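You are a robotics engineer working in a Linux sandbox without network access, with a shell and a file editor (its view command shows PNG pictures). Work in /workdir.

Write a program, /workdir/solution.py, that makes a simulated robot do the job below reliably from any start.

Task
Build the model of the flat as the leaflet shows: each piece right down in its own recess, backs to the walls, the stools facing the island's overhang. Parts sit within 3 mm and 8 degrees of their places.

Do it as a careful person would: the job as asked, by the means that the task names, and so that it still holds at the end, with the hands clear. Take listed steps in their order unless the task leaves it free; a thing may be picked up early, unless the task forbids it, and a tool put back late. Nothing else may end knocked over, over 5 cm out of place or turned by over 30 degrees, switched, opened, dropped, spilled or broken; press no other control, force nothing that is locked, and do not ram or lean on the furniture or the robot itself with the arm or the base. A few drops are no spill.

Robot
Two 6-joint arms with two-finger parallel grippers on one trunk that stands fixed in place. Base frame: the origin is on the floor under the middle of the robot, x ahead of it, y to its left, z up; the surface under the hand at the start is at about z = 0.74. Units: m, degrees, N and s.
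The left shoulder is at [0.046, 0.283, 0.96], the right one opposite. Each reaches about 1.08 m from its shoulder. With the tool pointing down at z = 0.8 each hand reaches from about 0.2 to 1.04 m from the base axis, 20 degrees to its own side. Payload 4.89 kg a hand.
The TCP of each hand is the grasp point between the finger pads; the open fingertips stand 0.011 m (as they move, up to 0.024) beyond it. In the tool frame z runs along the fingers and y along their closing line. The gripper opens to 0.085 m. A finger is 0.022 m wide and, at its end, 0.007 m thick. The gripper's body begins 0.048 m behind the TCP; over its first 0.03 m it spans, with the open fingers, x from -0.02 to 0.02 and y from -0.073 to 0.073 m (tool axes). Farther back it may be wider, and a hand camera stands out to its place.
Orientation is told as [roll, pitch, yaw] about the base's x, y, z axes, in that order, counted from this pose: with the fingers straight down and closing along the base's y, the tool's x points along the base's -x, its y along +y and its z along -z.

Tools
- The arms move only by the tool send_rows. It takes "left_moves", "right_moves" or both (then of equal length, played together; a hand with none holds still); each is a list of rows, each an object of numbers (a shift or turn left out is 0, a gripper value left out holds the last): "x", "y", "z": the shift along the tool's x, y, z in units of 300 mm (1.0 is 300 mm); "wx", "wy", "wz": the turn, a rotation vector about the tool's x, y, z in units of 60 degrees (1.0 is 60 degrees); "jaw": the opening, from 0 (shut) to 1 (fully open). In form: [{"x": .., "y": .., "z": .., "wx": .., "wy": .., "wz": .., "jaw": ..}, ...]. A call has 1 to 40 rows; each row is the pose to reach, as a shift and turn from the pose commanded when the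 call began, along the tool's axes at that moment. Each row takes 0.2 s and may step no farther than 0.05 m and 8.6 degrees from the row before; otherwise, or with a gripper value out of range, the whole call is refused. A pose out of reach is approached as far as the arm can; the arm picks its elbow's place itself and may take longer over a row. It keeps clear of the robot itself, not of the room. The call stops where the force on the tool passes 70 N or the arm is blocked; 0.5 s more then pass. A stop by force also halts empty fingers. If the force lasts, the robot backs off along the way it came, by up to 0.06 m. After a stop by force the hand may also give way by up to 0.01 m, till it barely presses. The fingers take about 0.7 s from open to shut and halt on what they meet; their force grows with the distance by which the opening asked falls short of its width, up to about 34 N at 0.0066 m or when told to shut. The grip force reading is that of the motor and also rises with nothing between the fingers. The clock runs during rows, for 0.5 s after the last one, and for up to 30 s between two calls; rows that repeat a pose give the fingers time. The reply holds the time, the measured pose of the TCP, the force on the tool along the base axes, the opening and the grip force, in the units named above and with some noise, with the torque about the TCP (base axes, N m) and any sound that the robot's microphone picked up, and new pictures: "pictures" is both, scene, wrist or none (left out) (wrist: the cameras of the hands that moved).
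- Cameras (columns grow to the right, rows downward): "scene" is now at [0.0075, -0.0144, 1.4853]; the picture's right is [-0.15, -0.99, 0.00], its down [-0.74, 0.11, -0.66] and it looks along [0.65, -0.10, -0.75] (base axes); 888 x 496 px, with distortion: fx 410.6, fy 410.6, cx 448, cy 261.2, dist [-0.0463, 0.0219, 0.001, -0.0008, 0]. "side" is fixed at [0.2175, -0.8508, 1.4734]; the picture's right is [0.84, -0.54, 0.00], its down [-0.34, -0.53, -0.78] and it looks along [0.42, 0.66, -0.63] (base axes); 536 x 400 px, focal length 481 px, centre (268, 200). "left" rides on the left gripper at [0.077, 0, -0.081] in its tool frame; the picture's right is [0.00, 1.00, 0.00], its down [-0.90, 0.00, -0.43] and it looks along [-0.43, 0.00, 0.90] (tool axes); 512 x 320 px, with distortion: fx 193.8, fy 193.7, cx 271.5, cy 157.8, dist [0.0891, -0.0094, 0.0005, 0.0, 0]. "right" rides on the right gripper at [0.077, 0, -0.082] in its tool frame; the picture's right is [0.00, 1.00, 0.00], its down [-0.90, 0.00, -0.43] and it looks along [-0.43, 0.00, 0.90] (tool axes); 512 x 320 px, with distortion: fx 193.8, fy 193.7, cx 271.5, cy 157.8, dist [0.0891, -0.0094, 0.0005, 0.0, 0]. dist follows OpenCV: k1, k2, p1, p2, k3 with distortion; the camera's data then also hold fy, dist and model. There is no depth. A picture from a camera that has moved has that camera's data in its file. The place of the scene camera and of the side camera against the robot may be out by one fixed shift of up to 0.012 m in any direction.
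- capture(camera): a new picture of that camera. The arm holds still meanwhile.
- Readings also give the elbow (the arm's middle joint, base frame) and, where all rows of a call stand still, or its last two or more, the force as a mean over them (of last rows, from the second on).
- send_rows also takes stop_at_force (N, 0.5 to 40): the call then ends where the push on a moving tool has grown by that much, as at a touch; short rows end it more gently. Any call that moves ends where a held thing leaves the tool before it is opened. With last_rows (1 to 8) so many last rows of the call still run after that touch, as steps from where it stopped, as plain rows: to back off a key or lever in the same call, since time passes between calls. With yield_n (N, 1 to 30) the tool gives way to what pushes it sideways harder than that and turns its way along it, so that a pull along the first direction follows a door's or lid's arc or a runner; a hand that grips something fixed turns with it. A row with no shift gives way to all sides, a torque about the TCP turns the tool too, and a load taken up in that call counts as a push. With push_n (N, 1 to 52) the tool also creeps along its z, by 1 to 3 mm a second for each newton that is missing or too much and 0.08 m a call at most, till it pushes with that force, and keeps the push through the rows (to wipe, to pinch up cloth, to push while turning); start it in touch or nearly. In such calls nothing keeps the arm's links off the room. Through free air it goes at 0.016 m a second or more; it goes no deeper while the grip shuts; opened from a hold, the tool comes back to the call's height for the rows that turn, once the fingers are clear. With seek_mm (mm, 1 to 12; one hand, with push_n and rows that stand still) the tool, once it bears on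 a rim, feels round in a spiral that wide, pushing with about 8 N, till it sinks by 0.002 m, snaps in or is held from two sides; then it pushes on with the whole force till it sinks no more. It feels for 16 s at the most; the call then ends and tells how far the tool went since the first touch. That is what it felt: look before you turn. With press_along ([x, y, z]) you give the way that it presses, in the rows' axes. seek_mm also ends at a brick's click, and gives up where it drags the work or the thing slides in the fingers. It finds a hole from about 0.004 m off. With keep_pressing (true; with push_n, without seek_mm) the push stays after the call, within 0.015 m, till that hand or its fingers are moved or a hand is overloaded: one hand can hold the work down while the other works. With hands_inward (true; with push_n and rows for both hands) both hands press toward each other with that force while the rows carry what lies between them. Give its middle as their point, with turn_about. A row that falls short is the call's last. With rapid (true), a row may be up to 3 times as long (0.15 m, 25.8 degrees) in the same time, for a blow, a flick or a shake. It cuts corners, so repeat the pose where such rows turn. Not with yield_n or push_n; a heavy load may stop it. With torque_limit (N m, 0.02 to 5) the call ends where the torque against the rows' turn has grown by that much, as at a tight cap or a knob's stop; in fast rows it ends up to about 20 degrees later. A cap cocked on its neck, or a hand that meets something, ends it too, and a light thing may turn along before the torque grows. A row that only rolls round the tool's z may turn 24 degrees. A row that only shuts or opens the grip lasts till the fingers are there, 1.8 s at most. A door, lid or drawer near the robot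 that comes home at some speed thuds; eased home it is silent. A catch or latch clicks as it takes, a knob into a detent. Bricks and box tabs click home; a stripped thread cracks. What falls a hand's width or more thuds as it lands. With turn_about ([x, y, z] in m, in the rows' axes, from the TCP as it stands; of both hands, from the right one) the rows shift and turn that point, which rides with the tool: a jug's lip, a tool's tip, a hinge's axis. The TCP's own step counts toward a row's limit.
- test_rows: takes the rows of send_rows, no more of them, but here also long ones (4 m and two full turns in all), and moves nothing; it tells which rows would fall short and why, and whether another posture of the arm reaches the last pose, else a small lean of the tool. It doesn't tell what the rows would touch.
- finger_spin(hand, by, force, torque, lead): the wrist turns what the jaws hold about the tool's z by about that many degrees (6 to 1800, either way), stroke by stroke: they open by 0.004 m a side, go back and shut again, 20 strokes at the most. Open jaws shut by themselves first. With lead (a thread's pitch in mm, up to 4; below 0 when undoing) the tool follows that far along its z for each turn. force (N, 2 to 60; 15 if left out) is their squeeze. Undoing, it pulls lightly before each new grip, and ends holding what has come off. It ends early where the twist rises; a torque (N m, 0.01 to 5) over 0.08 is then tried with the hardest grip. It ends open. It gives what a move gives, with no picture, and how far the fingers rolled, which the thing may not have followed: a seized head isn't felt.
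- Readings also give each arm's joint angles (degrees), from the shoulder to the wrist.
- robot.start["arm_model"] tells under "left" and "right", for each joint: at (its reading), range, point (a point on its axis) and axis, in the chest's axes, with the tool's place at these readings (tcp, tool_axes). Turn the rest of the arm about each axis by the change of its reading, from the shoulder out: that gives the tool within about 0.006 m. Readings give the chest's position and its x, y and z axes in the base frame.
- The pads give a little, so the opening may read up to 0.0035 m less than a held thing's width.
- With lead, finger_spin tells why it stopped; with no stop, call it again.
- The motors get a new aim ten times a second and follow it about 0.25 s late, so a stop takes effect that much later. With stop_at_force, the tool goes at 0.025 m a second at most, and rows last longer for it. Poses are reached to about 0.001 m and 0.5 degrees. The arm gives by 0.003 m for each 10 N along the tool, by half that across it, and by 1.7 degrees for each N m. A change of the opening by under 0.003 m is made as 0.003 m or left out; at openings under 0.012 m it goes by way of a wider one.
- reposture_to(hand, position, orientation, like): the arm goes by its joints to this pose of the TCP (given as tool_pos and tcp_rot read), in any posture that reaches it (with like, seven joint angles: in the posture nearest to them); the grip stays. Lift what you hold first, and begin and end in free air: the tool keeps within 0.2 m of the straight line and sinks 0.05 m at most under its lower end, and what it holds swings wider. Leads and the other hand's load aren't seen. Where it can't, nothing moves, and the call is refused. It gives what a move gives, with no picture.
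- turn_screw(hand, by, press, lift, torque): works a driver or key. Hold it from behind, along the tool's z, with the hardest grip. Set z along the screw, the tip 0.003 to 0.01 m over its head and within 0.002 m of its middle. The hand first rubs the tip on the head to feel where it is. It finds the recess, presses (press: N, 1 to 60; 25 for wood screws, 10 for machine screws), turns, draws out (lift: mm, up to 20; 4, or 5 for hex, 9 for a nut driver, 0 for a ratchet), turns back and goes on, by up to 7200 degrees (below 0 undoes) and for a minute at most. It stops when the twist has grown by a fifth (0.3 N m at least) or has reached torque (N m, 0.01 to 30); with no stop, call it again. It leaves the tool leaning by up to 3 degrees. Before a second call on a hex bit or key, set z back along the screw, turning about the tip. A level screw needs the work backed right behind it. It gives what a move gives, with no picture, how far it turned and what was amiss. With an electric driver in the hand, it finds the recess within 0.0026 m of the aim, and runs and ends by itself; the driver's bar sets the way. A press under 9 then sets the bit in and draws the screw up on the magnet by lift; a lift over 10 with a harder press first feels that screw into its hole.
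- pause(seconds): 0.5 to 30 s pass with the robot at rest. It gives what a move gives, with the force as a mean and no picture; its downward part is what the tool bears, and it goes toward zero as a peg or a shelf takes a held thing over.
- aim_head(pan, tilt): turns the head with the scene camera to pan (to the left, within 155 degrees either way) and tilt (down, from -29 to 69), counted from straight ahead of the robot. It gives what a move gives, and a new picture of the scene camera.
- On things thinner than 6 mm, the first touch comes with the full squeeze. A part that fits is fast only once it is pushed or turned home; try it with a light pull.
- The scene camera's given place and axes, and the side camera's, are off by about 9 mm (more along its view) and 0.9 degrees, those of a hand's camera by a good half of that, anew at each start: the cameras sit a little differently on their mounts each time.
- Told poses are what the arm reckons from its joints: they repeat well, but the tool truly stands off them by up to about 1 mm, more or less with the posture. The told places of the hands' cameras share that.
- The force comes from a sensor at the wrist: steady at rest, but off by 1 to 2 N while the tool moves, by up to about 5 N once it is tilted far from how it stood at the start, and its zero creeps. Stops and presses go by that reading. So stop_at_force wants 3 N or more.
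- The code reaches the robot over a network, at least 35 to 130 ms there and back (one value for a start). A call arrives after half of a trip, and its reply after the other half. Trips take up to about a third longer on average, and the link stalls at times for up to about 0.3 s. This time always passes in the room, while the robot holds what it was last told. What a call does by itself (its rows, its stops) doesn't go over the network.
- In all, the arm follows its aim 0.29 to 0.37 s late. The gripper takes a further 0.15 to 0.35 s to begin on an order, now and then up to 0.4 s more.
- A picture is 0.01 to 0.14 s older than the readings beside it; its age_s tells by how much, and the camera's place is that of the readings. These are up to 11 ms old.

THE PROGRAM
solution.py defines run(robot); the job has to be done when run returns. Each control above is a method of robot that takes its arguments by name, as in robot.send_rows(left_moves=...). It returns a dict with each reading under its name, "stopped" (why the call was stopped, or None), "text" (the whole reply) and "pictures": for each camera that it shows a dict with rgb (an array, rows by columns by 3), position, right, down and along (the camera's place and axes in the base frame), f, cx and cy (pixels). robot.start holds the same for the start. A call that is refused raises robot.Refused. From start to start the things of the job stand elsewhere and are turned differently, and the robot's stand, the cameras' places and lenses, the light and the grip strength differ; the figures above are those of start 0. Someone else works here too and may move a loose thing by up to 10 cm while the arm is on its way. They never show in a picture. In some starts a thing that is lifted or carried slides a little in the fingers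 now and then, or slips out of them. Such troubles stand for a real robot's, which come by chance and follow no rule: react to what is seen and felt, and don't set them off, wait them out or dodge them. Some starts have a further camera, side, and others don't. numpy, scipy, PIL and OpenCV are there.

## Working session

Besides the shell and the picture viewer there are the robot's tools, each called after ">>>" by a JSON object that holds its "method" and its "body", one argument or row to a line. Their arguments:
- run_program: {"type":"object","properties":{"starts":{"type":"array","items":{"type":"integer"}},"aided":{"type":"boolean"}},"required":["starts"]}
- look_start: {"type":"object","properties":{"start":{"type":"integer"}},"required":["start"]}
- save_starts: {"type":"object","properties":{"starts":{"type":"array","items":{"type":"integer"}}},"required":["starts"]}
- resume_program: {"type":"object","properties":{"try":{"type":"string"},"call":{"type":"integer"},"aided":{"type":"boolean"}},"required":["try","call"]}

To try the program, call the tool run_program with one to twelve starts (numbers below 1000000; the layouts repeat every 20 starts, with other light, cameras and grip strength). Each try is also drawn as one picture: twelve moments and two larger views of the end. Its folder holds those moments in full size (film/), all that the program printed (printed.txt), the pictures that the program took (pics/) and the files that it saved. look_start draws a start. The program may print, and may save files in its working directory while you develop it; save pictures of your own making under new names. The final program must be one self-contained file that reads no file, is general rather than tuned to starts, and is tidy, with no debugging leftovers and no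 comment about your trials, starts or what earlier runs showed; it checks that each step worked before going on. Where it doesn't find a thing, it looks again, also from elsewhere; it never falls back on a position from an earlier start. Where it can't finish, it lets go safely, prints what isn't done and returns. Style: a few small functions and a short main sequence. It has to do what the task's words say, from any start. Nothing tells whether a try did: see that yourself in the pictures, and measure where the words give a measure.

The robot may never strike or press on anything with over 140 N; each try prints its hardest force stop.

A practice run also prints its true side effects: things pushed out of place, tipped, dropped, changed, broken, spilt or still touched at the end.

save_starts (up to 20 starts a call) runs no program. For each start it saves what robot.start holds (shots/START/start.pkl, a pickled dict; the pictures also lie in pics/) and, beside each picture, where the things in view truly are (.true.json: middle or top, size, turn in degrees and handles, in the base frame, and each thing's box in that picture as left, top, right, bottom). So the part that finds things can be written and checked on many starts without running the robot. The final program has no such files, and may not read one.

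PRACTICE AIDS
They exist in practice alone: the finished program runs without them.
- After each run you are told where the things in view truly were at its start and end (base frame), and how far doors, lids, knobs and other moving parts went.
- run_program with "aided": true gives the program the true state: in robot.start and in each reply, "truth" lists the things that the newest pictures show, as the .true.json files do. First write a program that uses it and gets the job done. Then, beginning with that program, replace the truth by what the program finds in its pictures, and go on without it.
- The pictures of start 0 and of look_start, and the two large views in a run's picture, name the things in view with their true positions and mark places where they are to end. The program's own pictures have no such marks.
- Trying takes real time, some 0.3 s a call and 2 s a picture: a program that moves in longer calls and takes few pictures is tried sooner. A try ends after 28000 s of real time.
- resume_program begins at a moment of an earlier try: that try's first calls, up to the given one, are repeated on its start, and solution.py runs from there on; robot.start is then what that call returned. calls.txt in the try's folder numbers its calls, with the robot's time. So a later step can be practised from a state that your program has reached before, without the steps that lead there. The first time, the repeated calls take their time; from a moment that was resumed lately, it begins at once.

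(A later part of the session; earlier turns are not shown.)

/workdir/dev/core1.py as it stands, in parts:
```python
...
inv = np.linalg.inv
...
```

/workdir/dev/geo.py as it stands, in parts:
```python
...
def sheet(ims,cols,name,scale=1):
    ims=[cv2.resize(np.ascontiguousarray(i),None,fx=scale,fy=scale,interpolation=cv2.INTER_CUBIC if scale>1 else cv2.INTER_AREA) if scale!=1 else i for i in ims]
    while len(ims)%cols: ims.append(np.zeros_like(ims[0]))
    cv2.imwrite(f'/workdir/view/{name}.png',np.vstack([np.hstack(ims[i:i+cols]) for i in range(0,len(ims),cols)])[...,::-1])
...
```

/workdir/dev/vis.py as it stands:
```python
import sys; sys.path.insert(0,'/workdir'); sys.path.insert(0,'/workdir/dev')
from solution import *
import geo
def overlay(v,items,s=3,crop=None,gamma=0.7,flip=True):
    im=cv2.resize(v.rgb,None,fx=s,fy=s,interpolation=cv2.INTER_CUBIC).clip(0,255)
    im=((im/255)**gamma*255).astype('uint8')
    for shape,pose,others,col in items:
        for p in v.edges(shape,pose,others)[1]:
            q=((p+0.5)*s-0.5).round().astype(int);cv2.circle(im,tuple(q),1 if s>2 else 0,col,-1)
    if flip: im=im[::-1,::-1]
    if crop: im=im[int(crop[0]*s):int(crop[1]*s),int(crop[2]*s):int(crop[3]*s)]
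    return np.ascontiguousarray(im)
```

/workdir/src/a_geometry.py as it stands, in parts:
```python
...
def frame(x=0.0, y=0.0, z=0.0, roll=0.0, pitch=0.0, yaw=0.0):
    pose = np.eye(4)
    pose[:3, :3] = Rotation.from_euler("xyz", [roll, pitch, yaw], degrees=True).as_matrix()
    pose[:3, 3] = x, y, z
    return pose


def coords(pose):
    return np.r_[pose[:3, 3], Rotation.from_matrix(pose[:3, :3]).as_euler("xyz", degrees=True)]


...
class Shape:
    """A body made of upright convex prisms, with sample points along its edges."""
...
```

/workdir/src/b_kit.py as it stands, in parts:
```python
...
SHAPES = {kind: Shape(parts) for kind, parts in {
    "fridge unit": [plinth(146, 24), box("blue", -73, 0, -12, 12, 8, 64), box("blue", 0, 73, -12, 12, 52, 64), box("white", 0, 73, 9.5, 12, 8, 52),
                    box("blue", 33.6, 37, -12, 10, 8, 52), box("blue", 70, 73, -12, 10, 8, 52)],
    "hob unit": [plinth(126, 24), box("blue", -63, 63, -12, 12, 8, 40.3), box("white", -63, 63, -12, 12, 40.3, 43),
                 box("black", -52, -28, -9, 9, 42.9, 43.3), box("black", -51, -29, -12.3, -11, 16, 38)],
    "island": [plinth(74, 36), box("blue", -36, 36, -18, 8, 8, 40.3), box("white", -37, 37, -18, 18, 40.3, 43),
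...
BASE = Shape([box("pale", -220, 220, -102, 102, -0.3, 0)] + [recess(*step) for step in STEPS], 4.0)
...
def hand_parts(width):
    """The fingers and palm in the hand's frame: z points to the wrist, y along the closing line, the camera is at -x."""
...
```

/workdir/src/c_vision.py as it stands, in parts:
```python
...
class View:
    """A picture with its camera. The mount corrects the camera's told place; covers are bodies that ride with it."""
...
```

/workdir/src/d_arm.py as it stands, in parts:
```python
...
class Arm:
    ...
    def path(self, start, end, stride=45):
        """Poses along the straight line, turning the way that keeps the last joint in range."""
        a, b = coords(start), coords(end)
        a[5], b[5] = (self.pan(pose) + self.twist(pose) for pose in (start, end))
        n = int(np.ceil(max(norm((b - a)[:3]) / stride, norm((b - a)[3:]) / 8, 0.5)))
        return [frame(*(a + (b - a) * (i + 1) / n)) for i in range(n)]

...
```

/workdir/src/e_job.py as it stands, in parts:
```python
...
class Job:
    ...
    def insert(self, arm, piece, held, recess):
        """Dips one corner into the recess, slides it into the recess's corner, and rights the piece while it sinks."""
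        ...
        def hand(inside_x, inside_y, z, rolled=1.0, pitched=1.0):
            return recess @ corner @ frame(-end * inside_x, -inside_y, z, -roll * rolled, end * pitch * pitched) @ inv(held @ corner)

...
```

```bash
cd /workdir; for s in 1 4 6; do grep -B5 -A4 "left the tool; the commanded pose is now the measured one \[" runs/014_start$s/printed.txt | cut -c1-330 | grep -v TROUBLE; echo; done; cat > /tmp/v.py <<'E'
import sys; sys.path.insert(0,'/workdir/dev')
from vis import *
import pickle
ims=[]
for s in (1,4,6):
    L=pickle.load(open(f'runs/014_start{s}/log.pkl','rb'))
    for i,e in enumerate(L):
        if e['cam']=='scene' and 0<i<len(L)-1:
            a=L[i-2]; sd=a['cam']
            print(s,i,a['state'][sd+'_tool_pos'],a['state'][sd+'_gripper_width'],a['state'][sd+'_grip_force'],a['state'].get('sound'), a['state']['time'],L[i-3]['state']['time'],L[i-3]['state'][sd+'_tool_pos'])
            ims+= [L[i-3]['pic']['rgb'][::-1,::-1],L[i-2]['pic']['rgb'][::-1,::-1],L[i-1]['pic']['rgb'][::-1,::-1]]
geo.sheet(ims,3,'a',1.1)
E
python /tmp/v.py
```

```text
 106.3 track island [ 457.14 -199.23  740.     -0.     -0.    -82.78] 0.9299485428236903
        pic 22
 107.9 track island [ 456.92 -199.03  739.96   -0.      0.    -82.91] 0.8263167838539365
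        pic 23
 112.7 shut 35.7 [  0.41   0.7  -43.46  -0.     0.01   0.26] 0.7669893568126162
 114.1       stop stopped in row 3 (right hand): the held thing left the tool; the commanded pose is now the measured one [0.0, 0.4, -0.2] [-0.06, -0.02, 0.0]
        pic 24
        pic 25
        pic 26
--
 155.2 track stool [430.13  77.33 740.    -0.     0.   159.45] 0.8269931527598979
        pic 35
 159.0 shut 18.1 [ -0.8    0.46 -44.54  -0.     0.    89.96] 0.6501588803993315
        pic 36
 167.6 held [  0.61   0.39 -44.69  -1.96  -0.05  89.97] 0.62 base [ 681.42 -103.56  -91.  ] 0.98 [-0.    0.01  0.1  -0.    0.01 -0.01] 0.98
 170.7       stop stopped in row 8 (right hand): the held thing left the tool; the commanded pose is now the measured one [-0.7, -0.5, 0.9] [0.08, -0.1, 0.01]
        pic 37
        pic 38
        pic 39
--
 220.8 track tv unit [514.56 349.73 740.     0.    -0.   140.33] 0.9129449386206965
        pic 47
 222.3 track tv unit [514.7  349.53 740.02   0.    -0.   140.46] 0.9649102492139855
        pic 48
 226.1 shut 16.0 [ -0.39   0.32 -36.65   0.    -0.   179.92] 0.8589909396129367
 232.6       stop stopped in row 16 (left hand): the held thing left the tool; the commanded pose is now the measured one [-0.1, 0.6, -0.5] [-0.1, -0.01, -0.01]
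        pic 49
        pic 50
        pic 51

 445.2 track blue wall [583.92 118.89 752.    -0.46   0.   102.88] 0.7420853640948347
        pic 76
 446.7 track blue wall [584.48 119.52 752.03  -0.89  -0.   102.8 ] 0.68809483362005
        pic 77
 450.5 shut 8.1 [ -0.27   0.23 -84.74  -0.03   0.    -0.22] 0.9434032344818112
 456.7       stop stopped in row 13 (right hand): the held thing left the tool; the commanded pose is now the measured one [-0.7, -0.1, -0.3] [-0.02, -0.11, -0.01]
        pic 78
        pic 79
        pic 80

 221.2 track sofa [499.08 157.1  739.95   0.     0.   111.14] 0.7742557532498455
        pic 40
 223.0 track sofa [499.29 157.55 739.87   0.     0.01 111.02] 0.8513212471594502
        pic 41
 227.9 shut 32.0 [ -0.07  -0.28 -35.77  -0.     0.    -0.07] 0.7912441336329091
 229.7       stop stopped in row 3 (right hand): the held thing left the tool; the commanded pose is now the measured one [-0.2, 0.1, -0.2] [-0.01, -0.02, 0.0]
        pic 42
        pic 43
        pic 44

1 26 [0.4564, -0.1984, 0.8087] 0.0 20.7 None 114.1 112.7 [0.4555, -0.1982, 0.7839]
1 39 [0.6972, -0.1666, 0.8506] 0.0 20.5 None 170.7 167.6 [0.6972, -0.1665, 0.9017]
1 51 [0.7326, -0.0113, 0.8933] 0.0 18.3 None 232.6 226.1 [0.5153, 0.349, 0.7766]
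4 80 [0.6809, -0.1172, 0.9585] 0.0 31.1 None 456.7 450.5 [0.5828, 0.1202, 0.8368]
6 44 [0.5007, 0.1577, 0.8003] 0.0 16.6 None 229.7 227.9 [0.5005, 0.1575, 0.7756]
6 78 [0.7088, 0.2131, 0.9053] 0.05 0.0 None 424.0 417.1 [0.7219, -0.2598, 0.9047]
```

View /workdir/view/a.png

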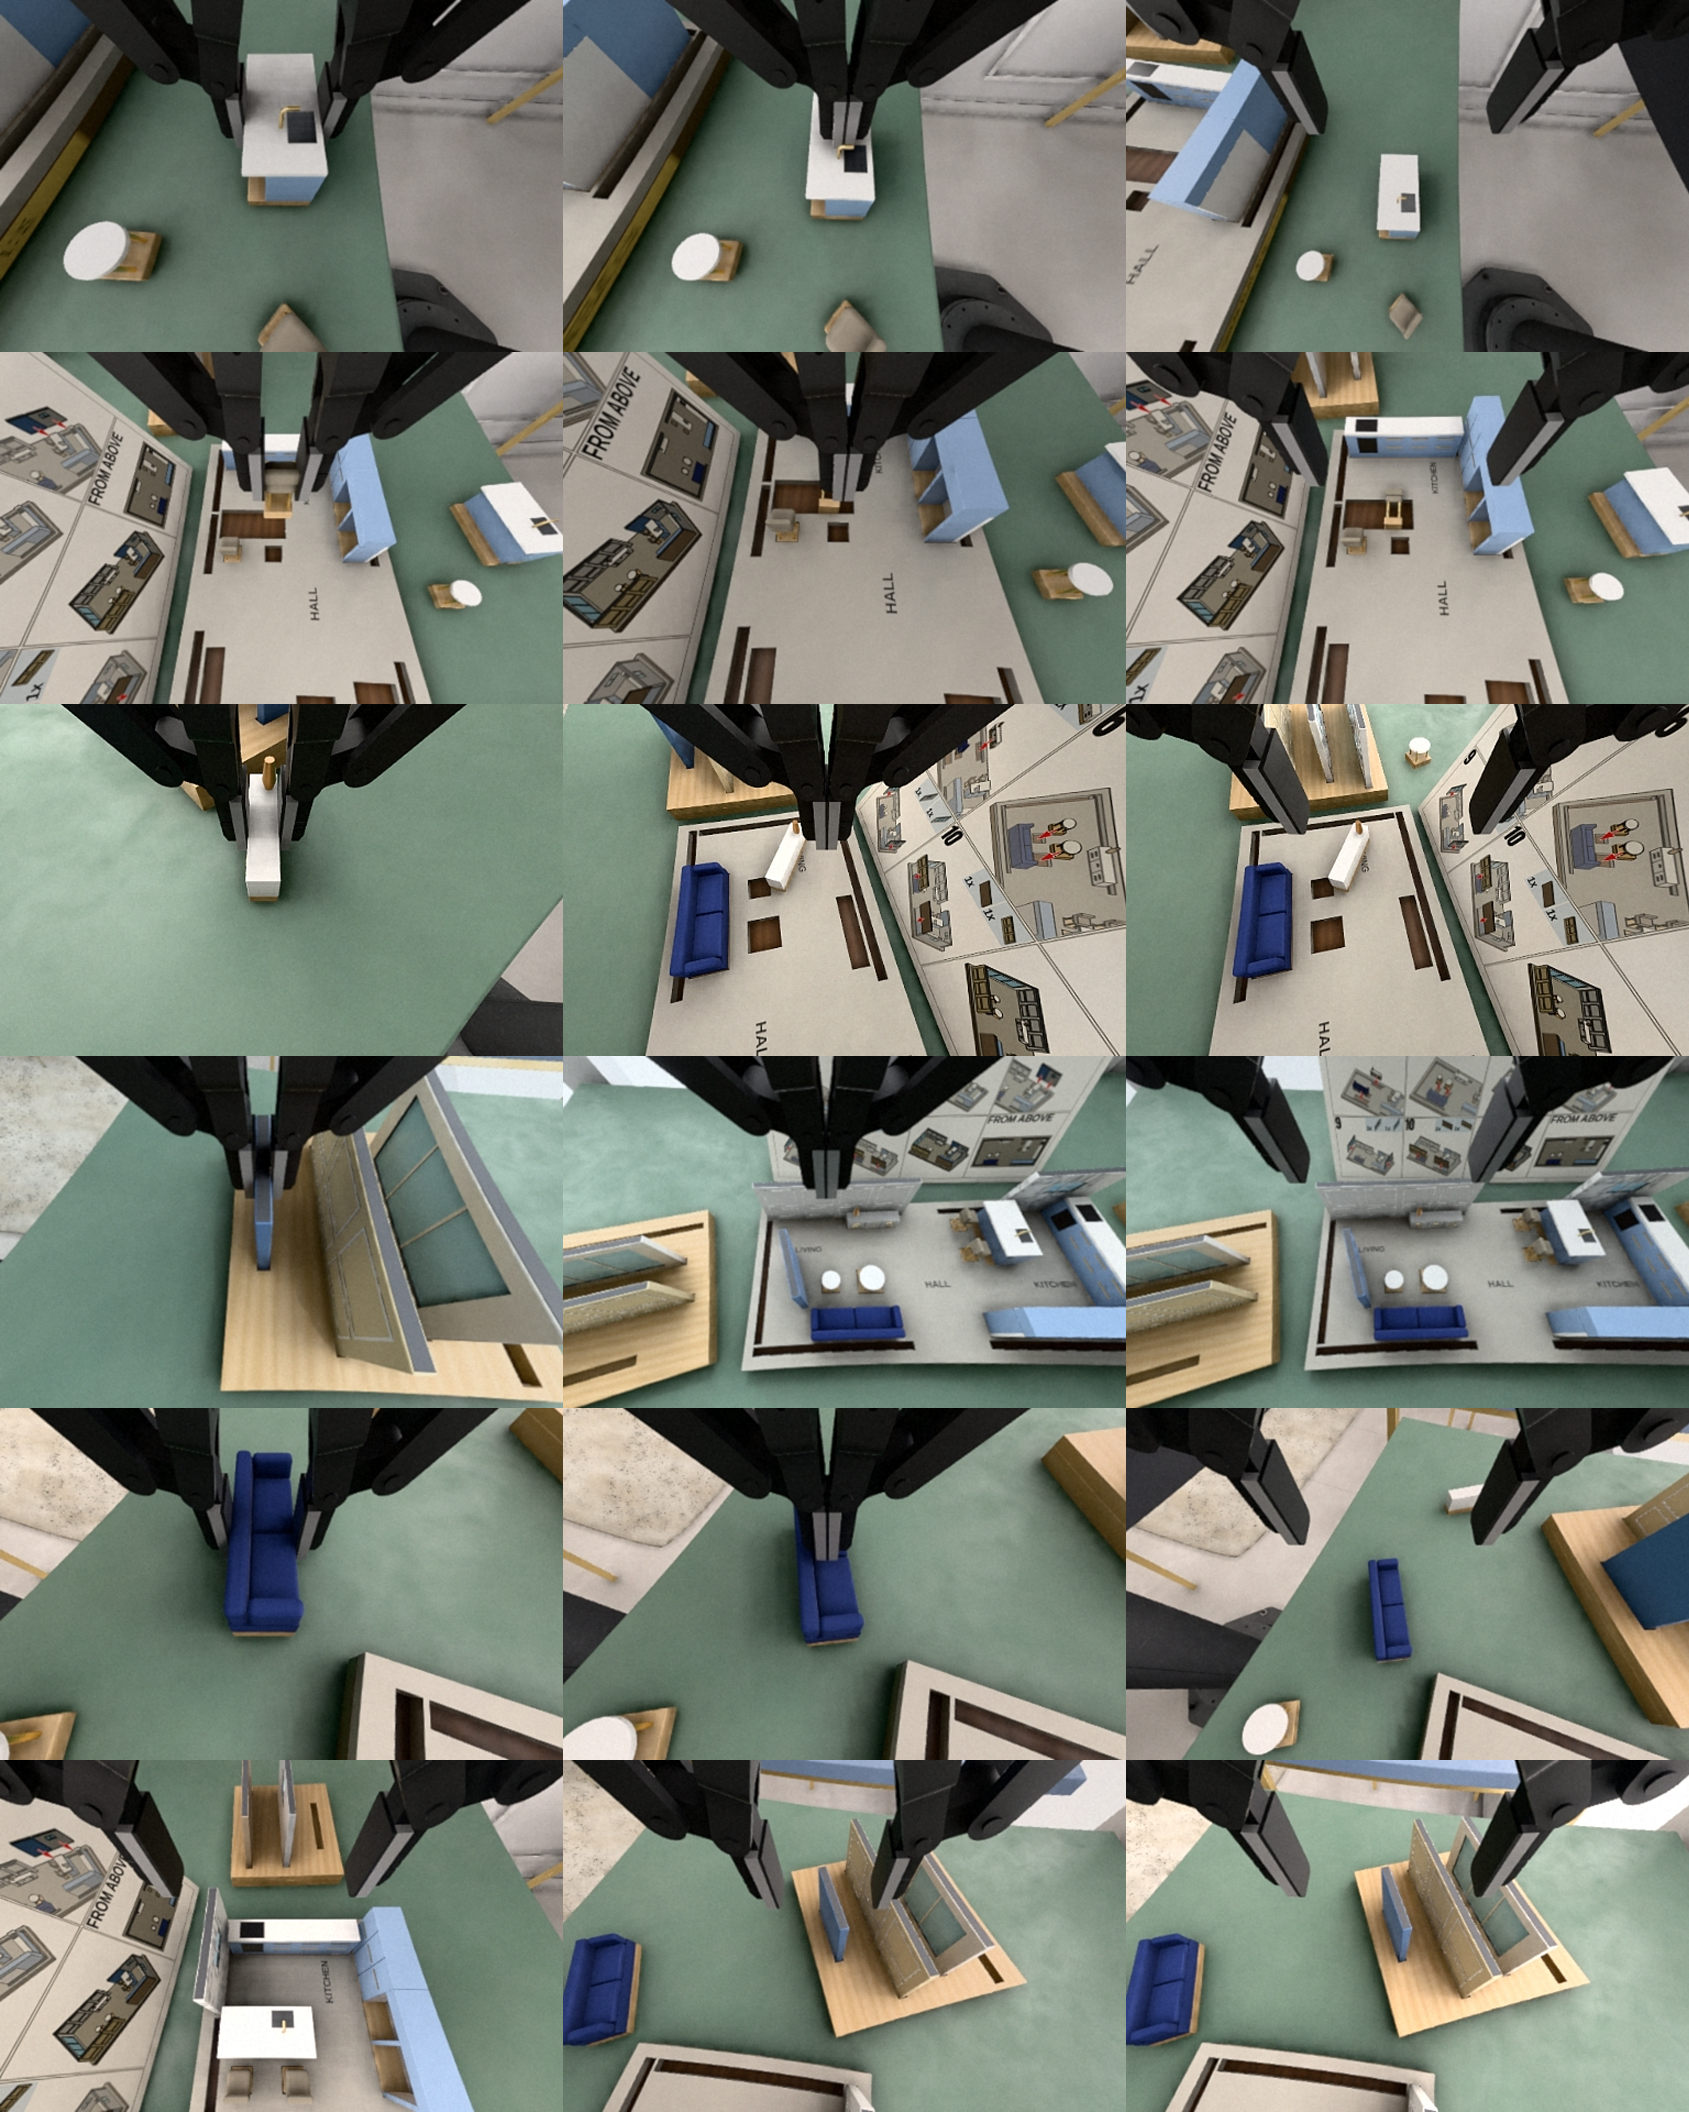

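```bash
cd /workdir; cat > dev/lg.py <<'E'
import sys,re
run,pat=sys.argv[1],sys.argv[2]
on=False; pic=''
for l in open(f'/workdir/runs/{run}/printed.txt'):
    l=re.sub(r'\s+',' ',l.strip()).replace('[ ','[')
    if l.startswith('pic'): pic='#'+l[4:]; continue
    if ' grip ' in l: on=bool(re.search(pat,l))
    if not on: continue
    l=re.sub(r'stop stopped in (row \d+).*got',r'STOP \1',l)
    l=re.sub(r'base \[(.*?)\] (\S+) \[.*',r'base \1 \2',l)
    if 'track' in l and len(sys.argv)<4: continue
    print(pic,l[:150]); pic=''
E
python dev/lg.py 014_start2 stool | head -24; python dev/lg.py 014_start8 stool | head -24; python dev/lg.py 014_start5 panelled;  python dev/lg.py 014_start6 window
```

```text
#26 145.6 grip stool right [0. -0. -44.63 0. 0. -90. ] 32.0 4.2741989240528255
#29 153.5 shut 18.1 [-1.05 -0.12 -44.36 0. 0. -89.99] 0.6555994670195863
#30 158.6 held [0.27 0.1 -45.14 1.94 -0.02 -90.01] 0.51 base 642.59 -149.68 -86.41 0.97
#31 163.7 held [-0.23 0.01 -44.01 1.99 -0.01 -90. ] 0.51 base 642.69 -149.9 -86.49 0.97
 167.3 STOP row 13 [0.3, 0.9, 0.8] [-0.12, -0.01, 0.0]
 167.3 touch [2.98 2.98 -0.8 -6.89 -6.76 0.35]
 170.8 righted [0.26 -0.38 -4.47 0.17 -0.64 -0.08]
 172.6 STOP row 6 [2.9, 0.1, 0.1] [-0.17, -0.08, 0.01]
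 172.6 down [0.28 -0.13 -6.74 -0.13 -0.14 -0.09]
#32 176.7 after [642.66 -149.47 -86.52] 0.89 [-0.28 0.04 0.02 -0.02 -0.49 -0.02] 0.63
 176.7 grip stool right [0. -0. -44.63 0. 0. -90. ] 32.0 4.274198924053053
#35 186.3 shut 18.1 [0.52 0.28 -45.37 -0. -0. -90.01] 0.4448295342200194
#36 193.1 held [0.29 0.56 -52. 0.02 -0.01 -90.01] 0.52 base 642.77 -149.62 -86.51 0.98
#37 198.2 held [-0.33 0.09 -51.92 -1.44 0.06 -90.01] 0.55 base 642.97 -149.64 -86.54 0.92
 201.8 touch [2.12 3.01 -4.37 -6.99 -7.02 -0.09]
 205.2 righted [-1.03 -0.34 -5.16 -0.05 -0.15 -0.07]
 207.0 STOP row 6 [-0.3, 0.8, 1.0] [-0.13, -0.09, 0.02]
 207.0 down [0.27 -0.26 -5.96 -0.05 -0.15 -0.07]
#38 210.8 held [-0.25 0.53 -51.88 -1.45 -0.01 -90. ] 0.58 base 642.65 -149.92 -86.5  0.99
#39 215.9 held [-1.3 0.06 -49.65 -2.43 0.07 -90.01] 0.6 base 642.76 -149.82 -86.52 0.94
 219.4 touch [2.69 2.97 -4.42 -7.07 -6.92 -0.03]
 222.9 righted [-1.26 -0.87 -3.6 -0.04 -0.14 -0.1 ]
 224.0 STOP row 3 [0.7, 0.9, 1.0] [-0.07, -0.14, 0.03]
 224.0 down [-0.68 -0.72 -3.48 0.06 -0.14 -0.1 ]
#26 145.7 grip stool right [0. -0. -44.63 0. 0. -90. ] 32.0 4.2741989240528255
#29 154.0 shut 18.0 [-0.1 0.3 -44.61 0. -0. -90.02] 0.5708942406284948
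#30 160.0 held [4.11 0.49 -48.25 7.44 -0.02 -90.04] 0.5 base 608.14 -244.94 -90.68 0.93
#31 165.1 held [1. 0.26 -44.47 2.58 -0.01 -90.02] 0.54 base 607.75 -244.5 -90.65 0.95
 168.2 STOP row 10 [-0.1, -0.4, 0.9] [0.08, -0.02, -0.02]
 168.2 touch [2.76 2.91 0.69 -6.97 -7.29 0.04]
 171.8 righted [-0.38 -0.11 -5.08 0.2 -0.39 -0.17]
 173.6 STOP row 6 [2.2, -1.1, 0.0] [-0.02, -0.27, 0.0]
 173.6 down [-0.56 -0.2 -6.12 -0.3 -0.19 -0.07]
#32 177.8 after [607.68 -245.06 -90.57] 0.99 [-0.16 -0.41 -2.61 1.04 -0.38 0. ] 0.65
 177.8 grip stool right [0. -0. -44.63 0. 0. -90. ] 32.0 4.274198924052712
#35 187.8 shut 18.0 [-0.87 0.4 -44.59 0. -0. -90. ] 0.4690828578443699
#36 195.1 held [-0.59 0.51 -46.34 0.6 -0.02 -90.01] 0.51 base 608.1 -244.97 -90.58 0.99
#37 200.2 held [3.7 0.55 -45.18 8.62 -0.02 -90.02] 0.45 base 607.81 -244.43 -90.56 0.87
 203.8 STOP row 13 [-0.2, -0.1, 1.2] [0.04, -0.05, -0.03]
 203.8 touch [2.26 2.69 -0.51 -6.8 -6.96 0.15]
 207.6 STOP row 14 [0.6, -0.1, 1.2] [0.0, -0.08, 0.0]
 207.6 jam [-1.09 -1.77 -0.24 -0.08 -0.81 -0.04]
#38 211.6 held [4.7 0.54 -45.4 10.09 -0.02 -90.02] 0.48 base 608.02 -244.82 -90.56 0.96
#39 216.8 held [4.92 0.51 -45.64 10.04 -0.02 -90.01] 0.52 base 607.75 -244.7 -90.55 0.93
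 220.5 STOP row 13 [0.5, -0.4, 0.9] [0.05, 0.0, -0.04]
 220.5 touch [2.45 2.27 -1.15 -6.88 -6.81 -0.11]
 224.5 STOP row 14 [-0.2, 0.7, 1.7] [-0.05, -0.1, 0.0]
 224.5 jam [-0.69 -1.59 -0.63 -0.16 -0.21 -0.24]
#62 378.0 grip panelled wall right [51. -0. -84.74 0. 0. -180. ] 22.0 8
#65 386.0 shut 8.1 [50.22 0.5 -84.73 0.01 0. 179.88] 7.278867269590706e-05
#66 391.3 held [50.85 0.69 -100.29 0.2 0.5 179.96] 0.2 base 623.25 -309.32 -87.68 0.94
#67 396.3 held [50.85 0.71 -100.29 0.15 0.5 179.86] 0.17 base 623.29 -309.72 -87.68 0.89
 400.2 touch [2.13 2.69 -4. -11.11 2.37 -0.03]
 403.8 righted [-1.76 -0.27 -5.01 -0.1 0. 0.06]
 406.0 down [-0.9 -0.6 -13.5 -0.11 0.1 0.06]
#68 410.4 after [622.83 -309.48 -87.67] 0.97 [0.16 0.36 -0.61 -0.77 -0.36 0.56] 0.89
#78 425.7 grip window wall right [31. -0. -84.74 0. 0. -180. ] 22.0 8
#81 438.5 shut 7.9 [30.98 -0.14 -85.04 -0.04 -0. -180. ] -4.263256414560601e-16
#82 445.0 held [26.14 -0.28 -86.91 0.03 -3.75 -179.95] 0.18 base 671.28 -98.41 -87.48 0.96
#83 450.0 held [25.65 -0.2 -88.08 0.01 -4.13 179.94] 0.16 base 671.18 -98.55 -87.6  0.7
 453.3 STOP row 11 [0.4, 0.0, 1.9] [-0.06, 0.09, 0.02]
 453.3 touch [2.07 3.4 1.17 -11.03 2.43 -0.18]
 456.9 righted [-1.41 -0.65 -5.62 -0.19 0.16 0.24]
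 459.0 STOP row 7 [0.3, 0.3, 0.7] [-0.06, 0.08, -0.01]
 459.0 down [0. -0.07 -7.83 0.21 -0.04 -0.08]
#84 463.4 after [671.23 -98.62 -87.62] 0.87 [-0.44 -0.18 4. -0.41 -0.15 -0.32] 0.66
```

```bash
cd /workdir; cat > dev/ld.py <<'E'
import sys; sys.path.insert(0,'/workdir/dev')
from vis import *
import pickle,re,time
def load(run):
    L=pickle.load(open(f'/workdir/runs/{run}/log.pkl','rb')); M={};C={};B={}
    for l in open(f'/workdir/runs/{run}/printed.txt'):
        if ' mount ' in l:
            a=[np.array(x.split(),float) for x in re.findall(r'\[(.*?)\]',l)]; sd=l.split()[2]
            M[sd]=frame(*a[0]);B[sd]=frame(*a[1]);C[sd]=frame(*a[2])
    def view(i):
        e=L[i]; sd=e['cam']; v=View(e['pic'],M.get(sd,np.eye(4)))
        if sd in C:
            v.hand=v.told@inv(C[sd]); v.covers=[(Shape(hand_parts(e['state'][sd+'_gripper_width']*1000),50),v.hand)]
        return v
    return L,view,B,M
E
cat > /tmp/v.py <<'E'
from ld import *
ims=[]
for run,idx in (('014_start7',(5,6,7,8)),('014_start9',(1,2,3,4))):
    L,view,B,M=load(run)
    for i in idx:
        ims.append(overlay(view(i),[(BASE,B[L[i]['cam']],[],(255,0,0))],1.7))
geo.sheet(ims,2,'a',1)
E
PYTHONPATH=dev python /tmp/v.py
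```

```text
Traceback (most recent call last):
  File "/tmp/v.py", line 1, in <module>
    from ld import *
  File "/workdir/dev/ld.py", line 2, in <module>
    from vis import *
  File "/workdir/dev/vis.py", line 2, in <module>
    from solution import *
  File "/workdir/solution.py", line 5, in <module>
    import cv2
ModuleNotFoundError: No module named 'cv2'
```

View /workdir/view/a.png

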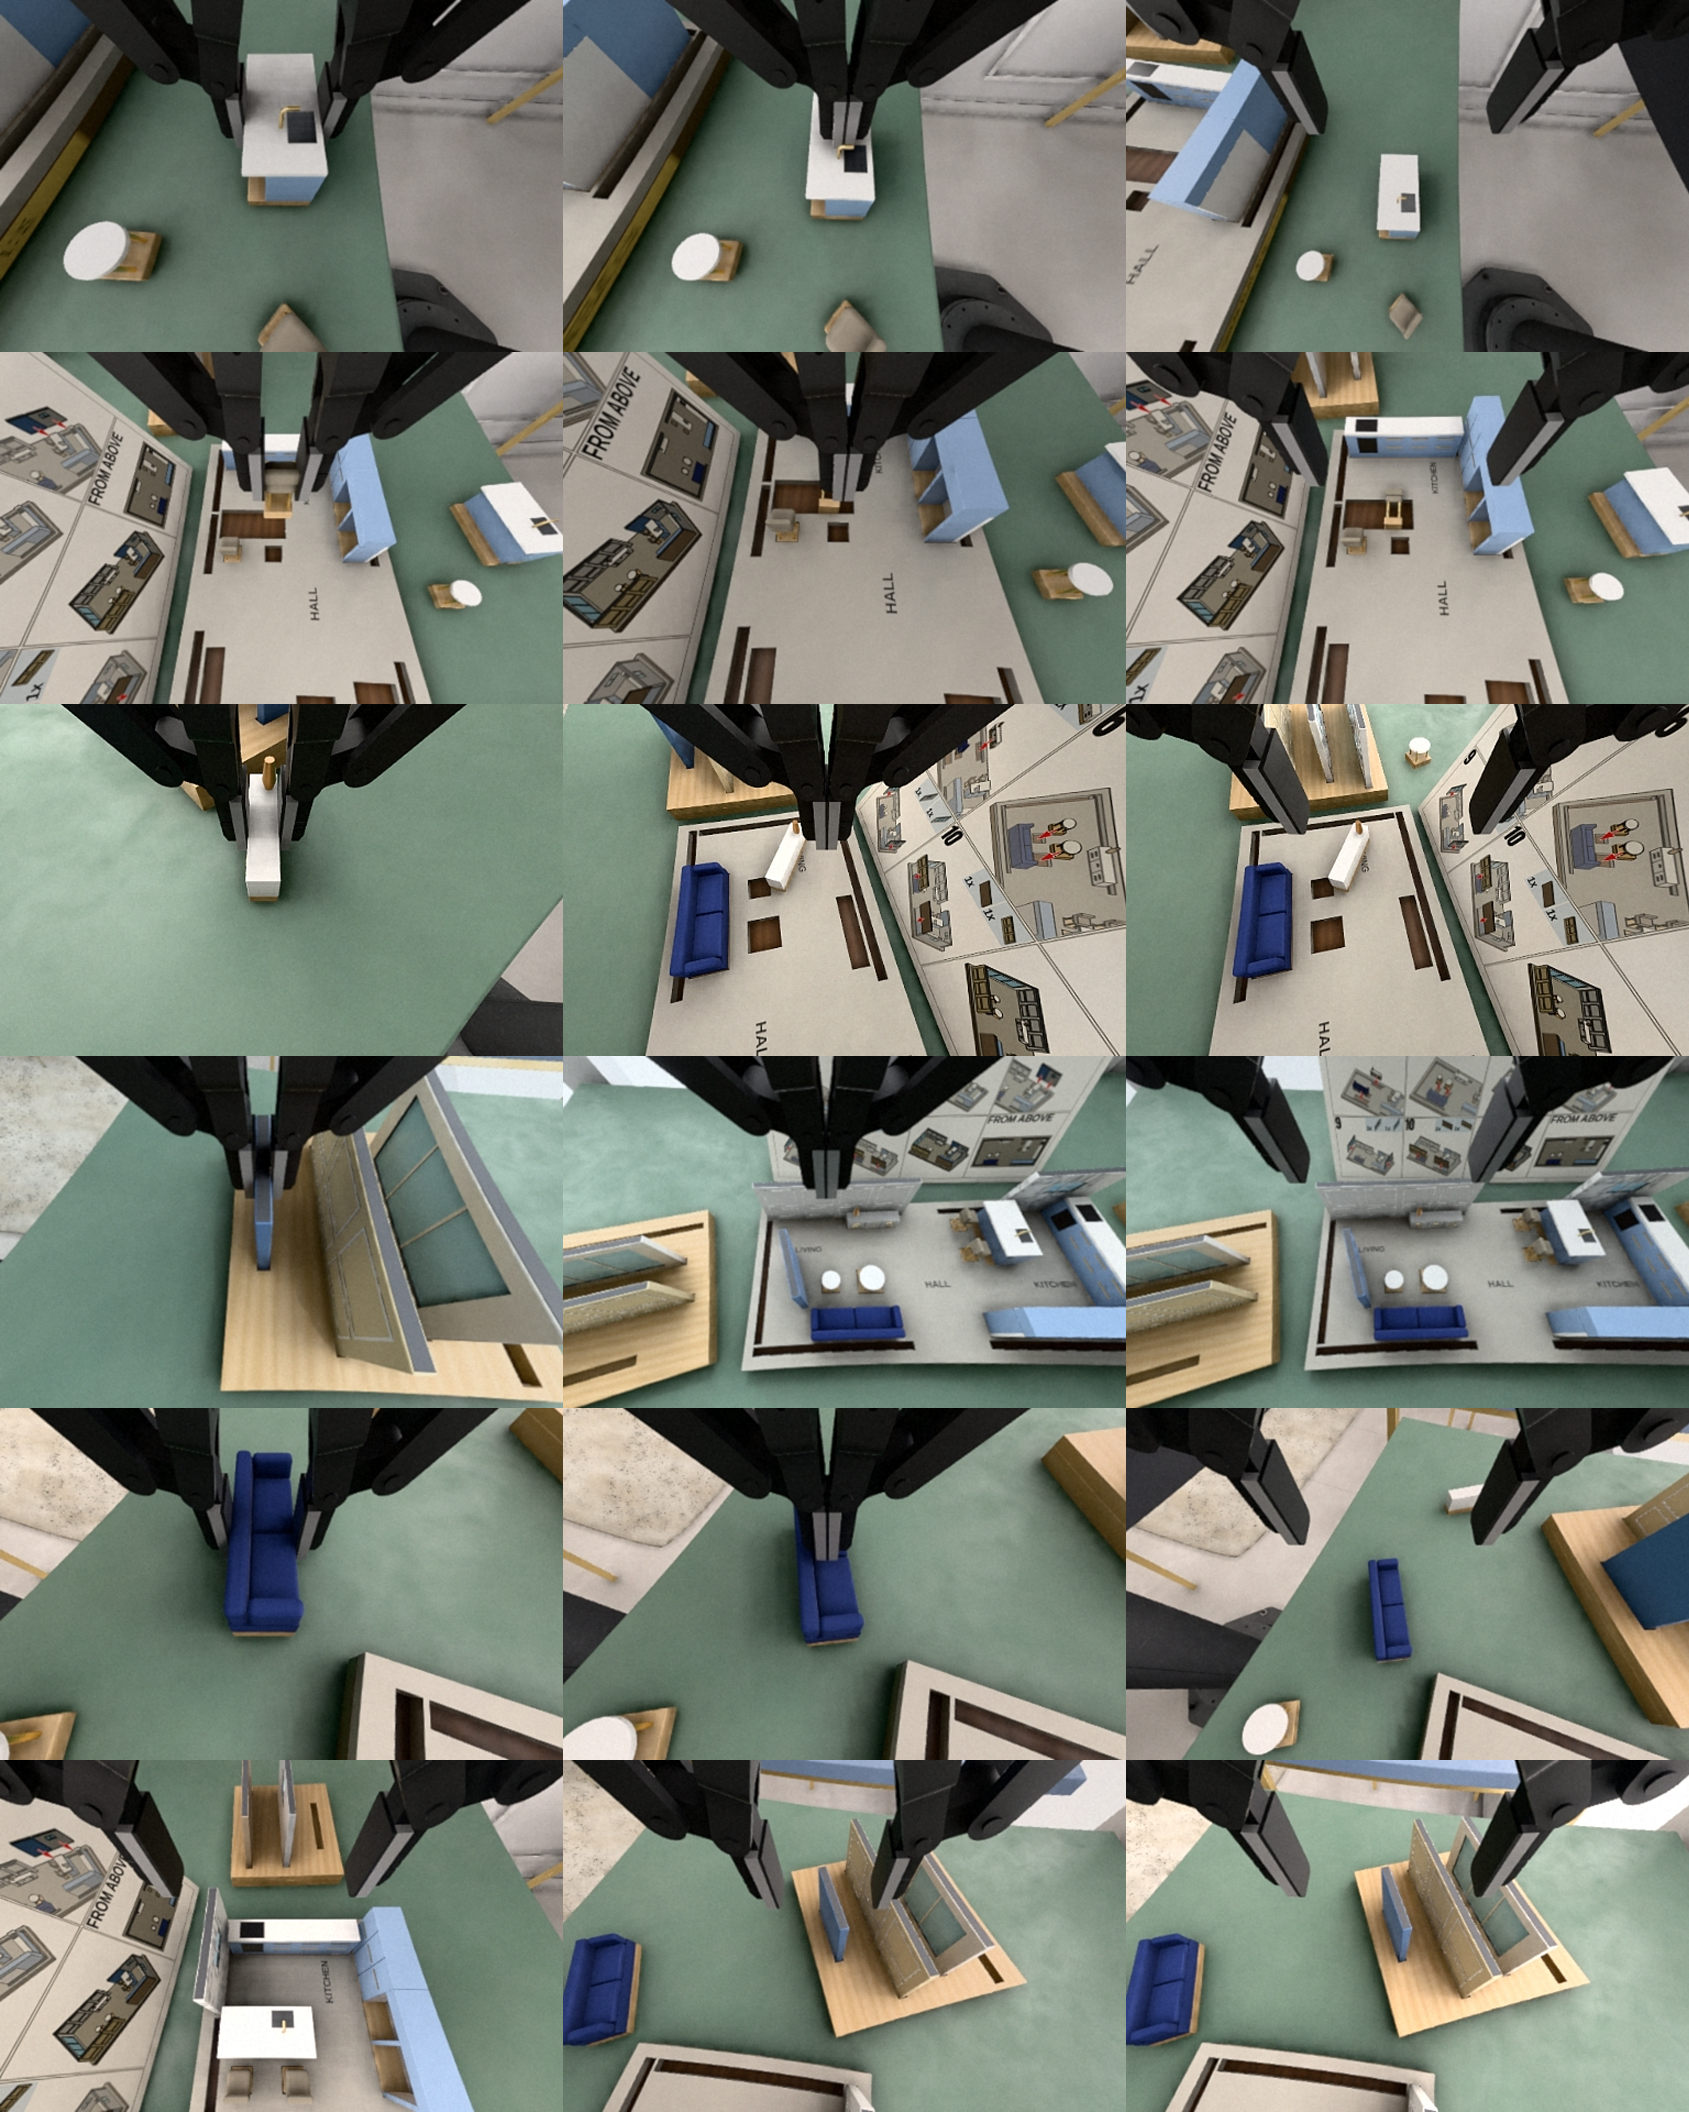

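```bash
cd /workdir; cat > dev/go <<'E'
#!/bin/bash
# runs a script from stdin with the dev helpers loaded
cd /workdir; (echo "import sys; sys.path.insert(0,'/workdir/dev')"; echo "from ld import *"; cat) > /tmp/go_$$.py; python /tmp/go_$$.py "$@"; rm /tmp/go_$$.py
E
chmod +x dev/go; dev/go <<'E'
ims=[]
for run,idx in (('014_start7',(5,6,7,8)),('014_start9',(1,2,3,4))):
    L,view,B,M=load(run)
    for i in idx:
        ims.append(overlay(view(i),[(BASE,B[L[i]['cam']],[],(255,0,0))],1.5))
geo.sheet(ims,2,'a',1)
ims=[]
for run,idx in (('014_start2',(29,30,31,35,36,37,39)),('014_start8',(29,30,31,35,36,37,39))):
    L,view,B,M=load(run)
    for i in idx:
        v=view(i)
        ims.append(overlay(v,[(SHAPES['stool'],v.hand@frame(0,0.3,-44.63,0,0,-90),[],(255,0,0))][:0],4,(70,180,215,275)))
        t=min([t for t in L[i]['truth'] if 'stool' in t['name']],key=lambda t:norm(np.array(t['centre'])*1000-v.hand[:3,3]))
        print(i,(inv(v.hand)@np.r_[np.array(t['centre'])*1000,1])[:3],t['tilt'],t['foot_top_z'],coords(v.hand)[3:])
geo.sheet(ims,7,'b',1)
E
```

```text
29 [  0.59  -0.63 -22.36] 0 [0.74, 0.784] [-0.09 -0.33 93.93]
30 [  0.85   0.03 -22.24] 1 [0.856, 0.9] [ 0.39  0.06 93.49]
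31 [  0.39  -0.86 -22.18] 2 [0.775, 0.82] [-0.09  2.   93.49]
35 [ -3.45   1.23 -23.4 ] 0 [0.74, 0.784] [  0.01   0.25 -24.27]
36 [ -2.37  -0.51 -23.87] 0 [0.856, 0.9] [-0.03 -0.11 93.17]
37 [ -2.48  -0.3  -23.29] 1 [0.783, 0.827] [ 0.2   0.33 93.65]
39 [ -2.56  -0.62 -23.79] 1 [0.782, 0.826] [-0.08 -1.49 93.44]
29 [  0.53  -1.52 -22.59] 0 [0.74, 0.784] [-0.15  0.06  6.05]
30 [ -0.86   0.42 -22.81] 0 [0.855, 0.9] [-0.43  0.2  89.34]
31 [ -0.85  -0.13 -22.96] 7 [0.776, 0.823] [ 0.18  7.38 89.32]
35 [ -0.05  -0.59 -22.59] 0 [0.74, 0.784] [ -0.02   0.06 -38.63]
36 [ -3.06   0.23 -22.68] 0 [0.855, 0.899] [-0.09  0.15 89.22]
37 [ -3.01  -0.46 -22.49] 1 [0.775, 0.819] [-0.32  0.77 89.22]
39 [ -3.12   0.07 -22.14] 10 [0.774, 0.821] [-0.24 10.19 89.29]
```

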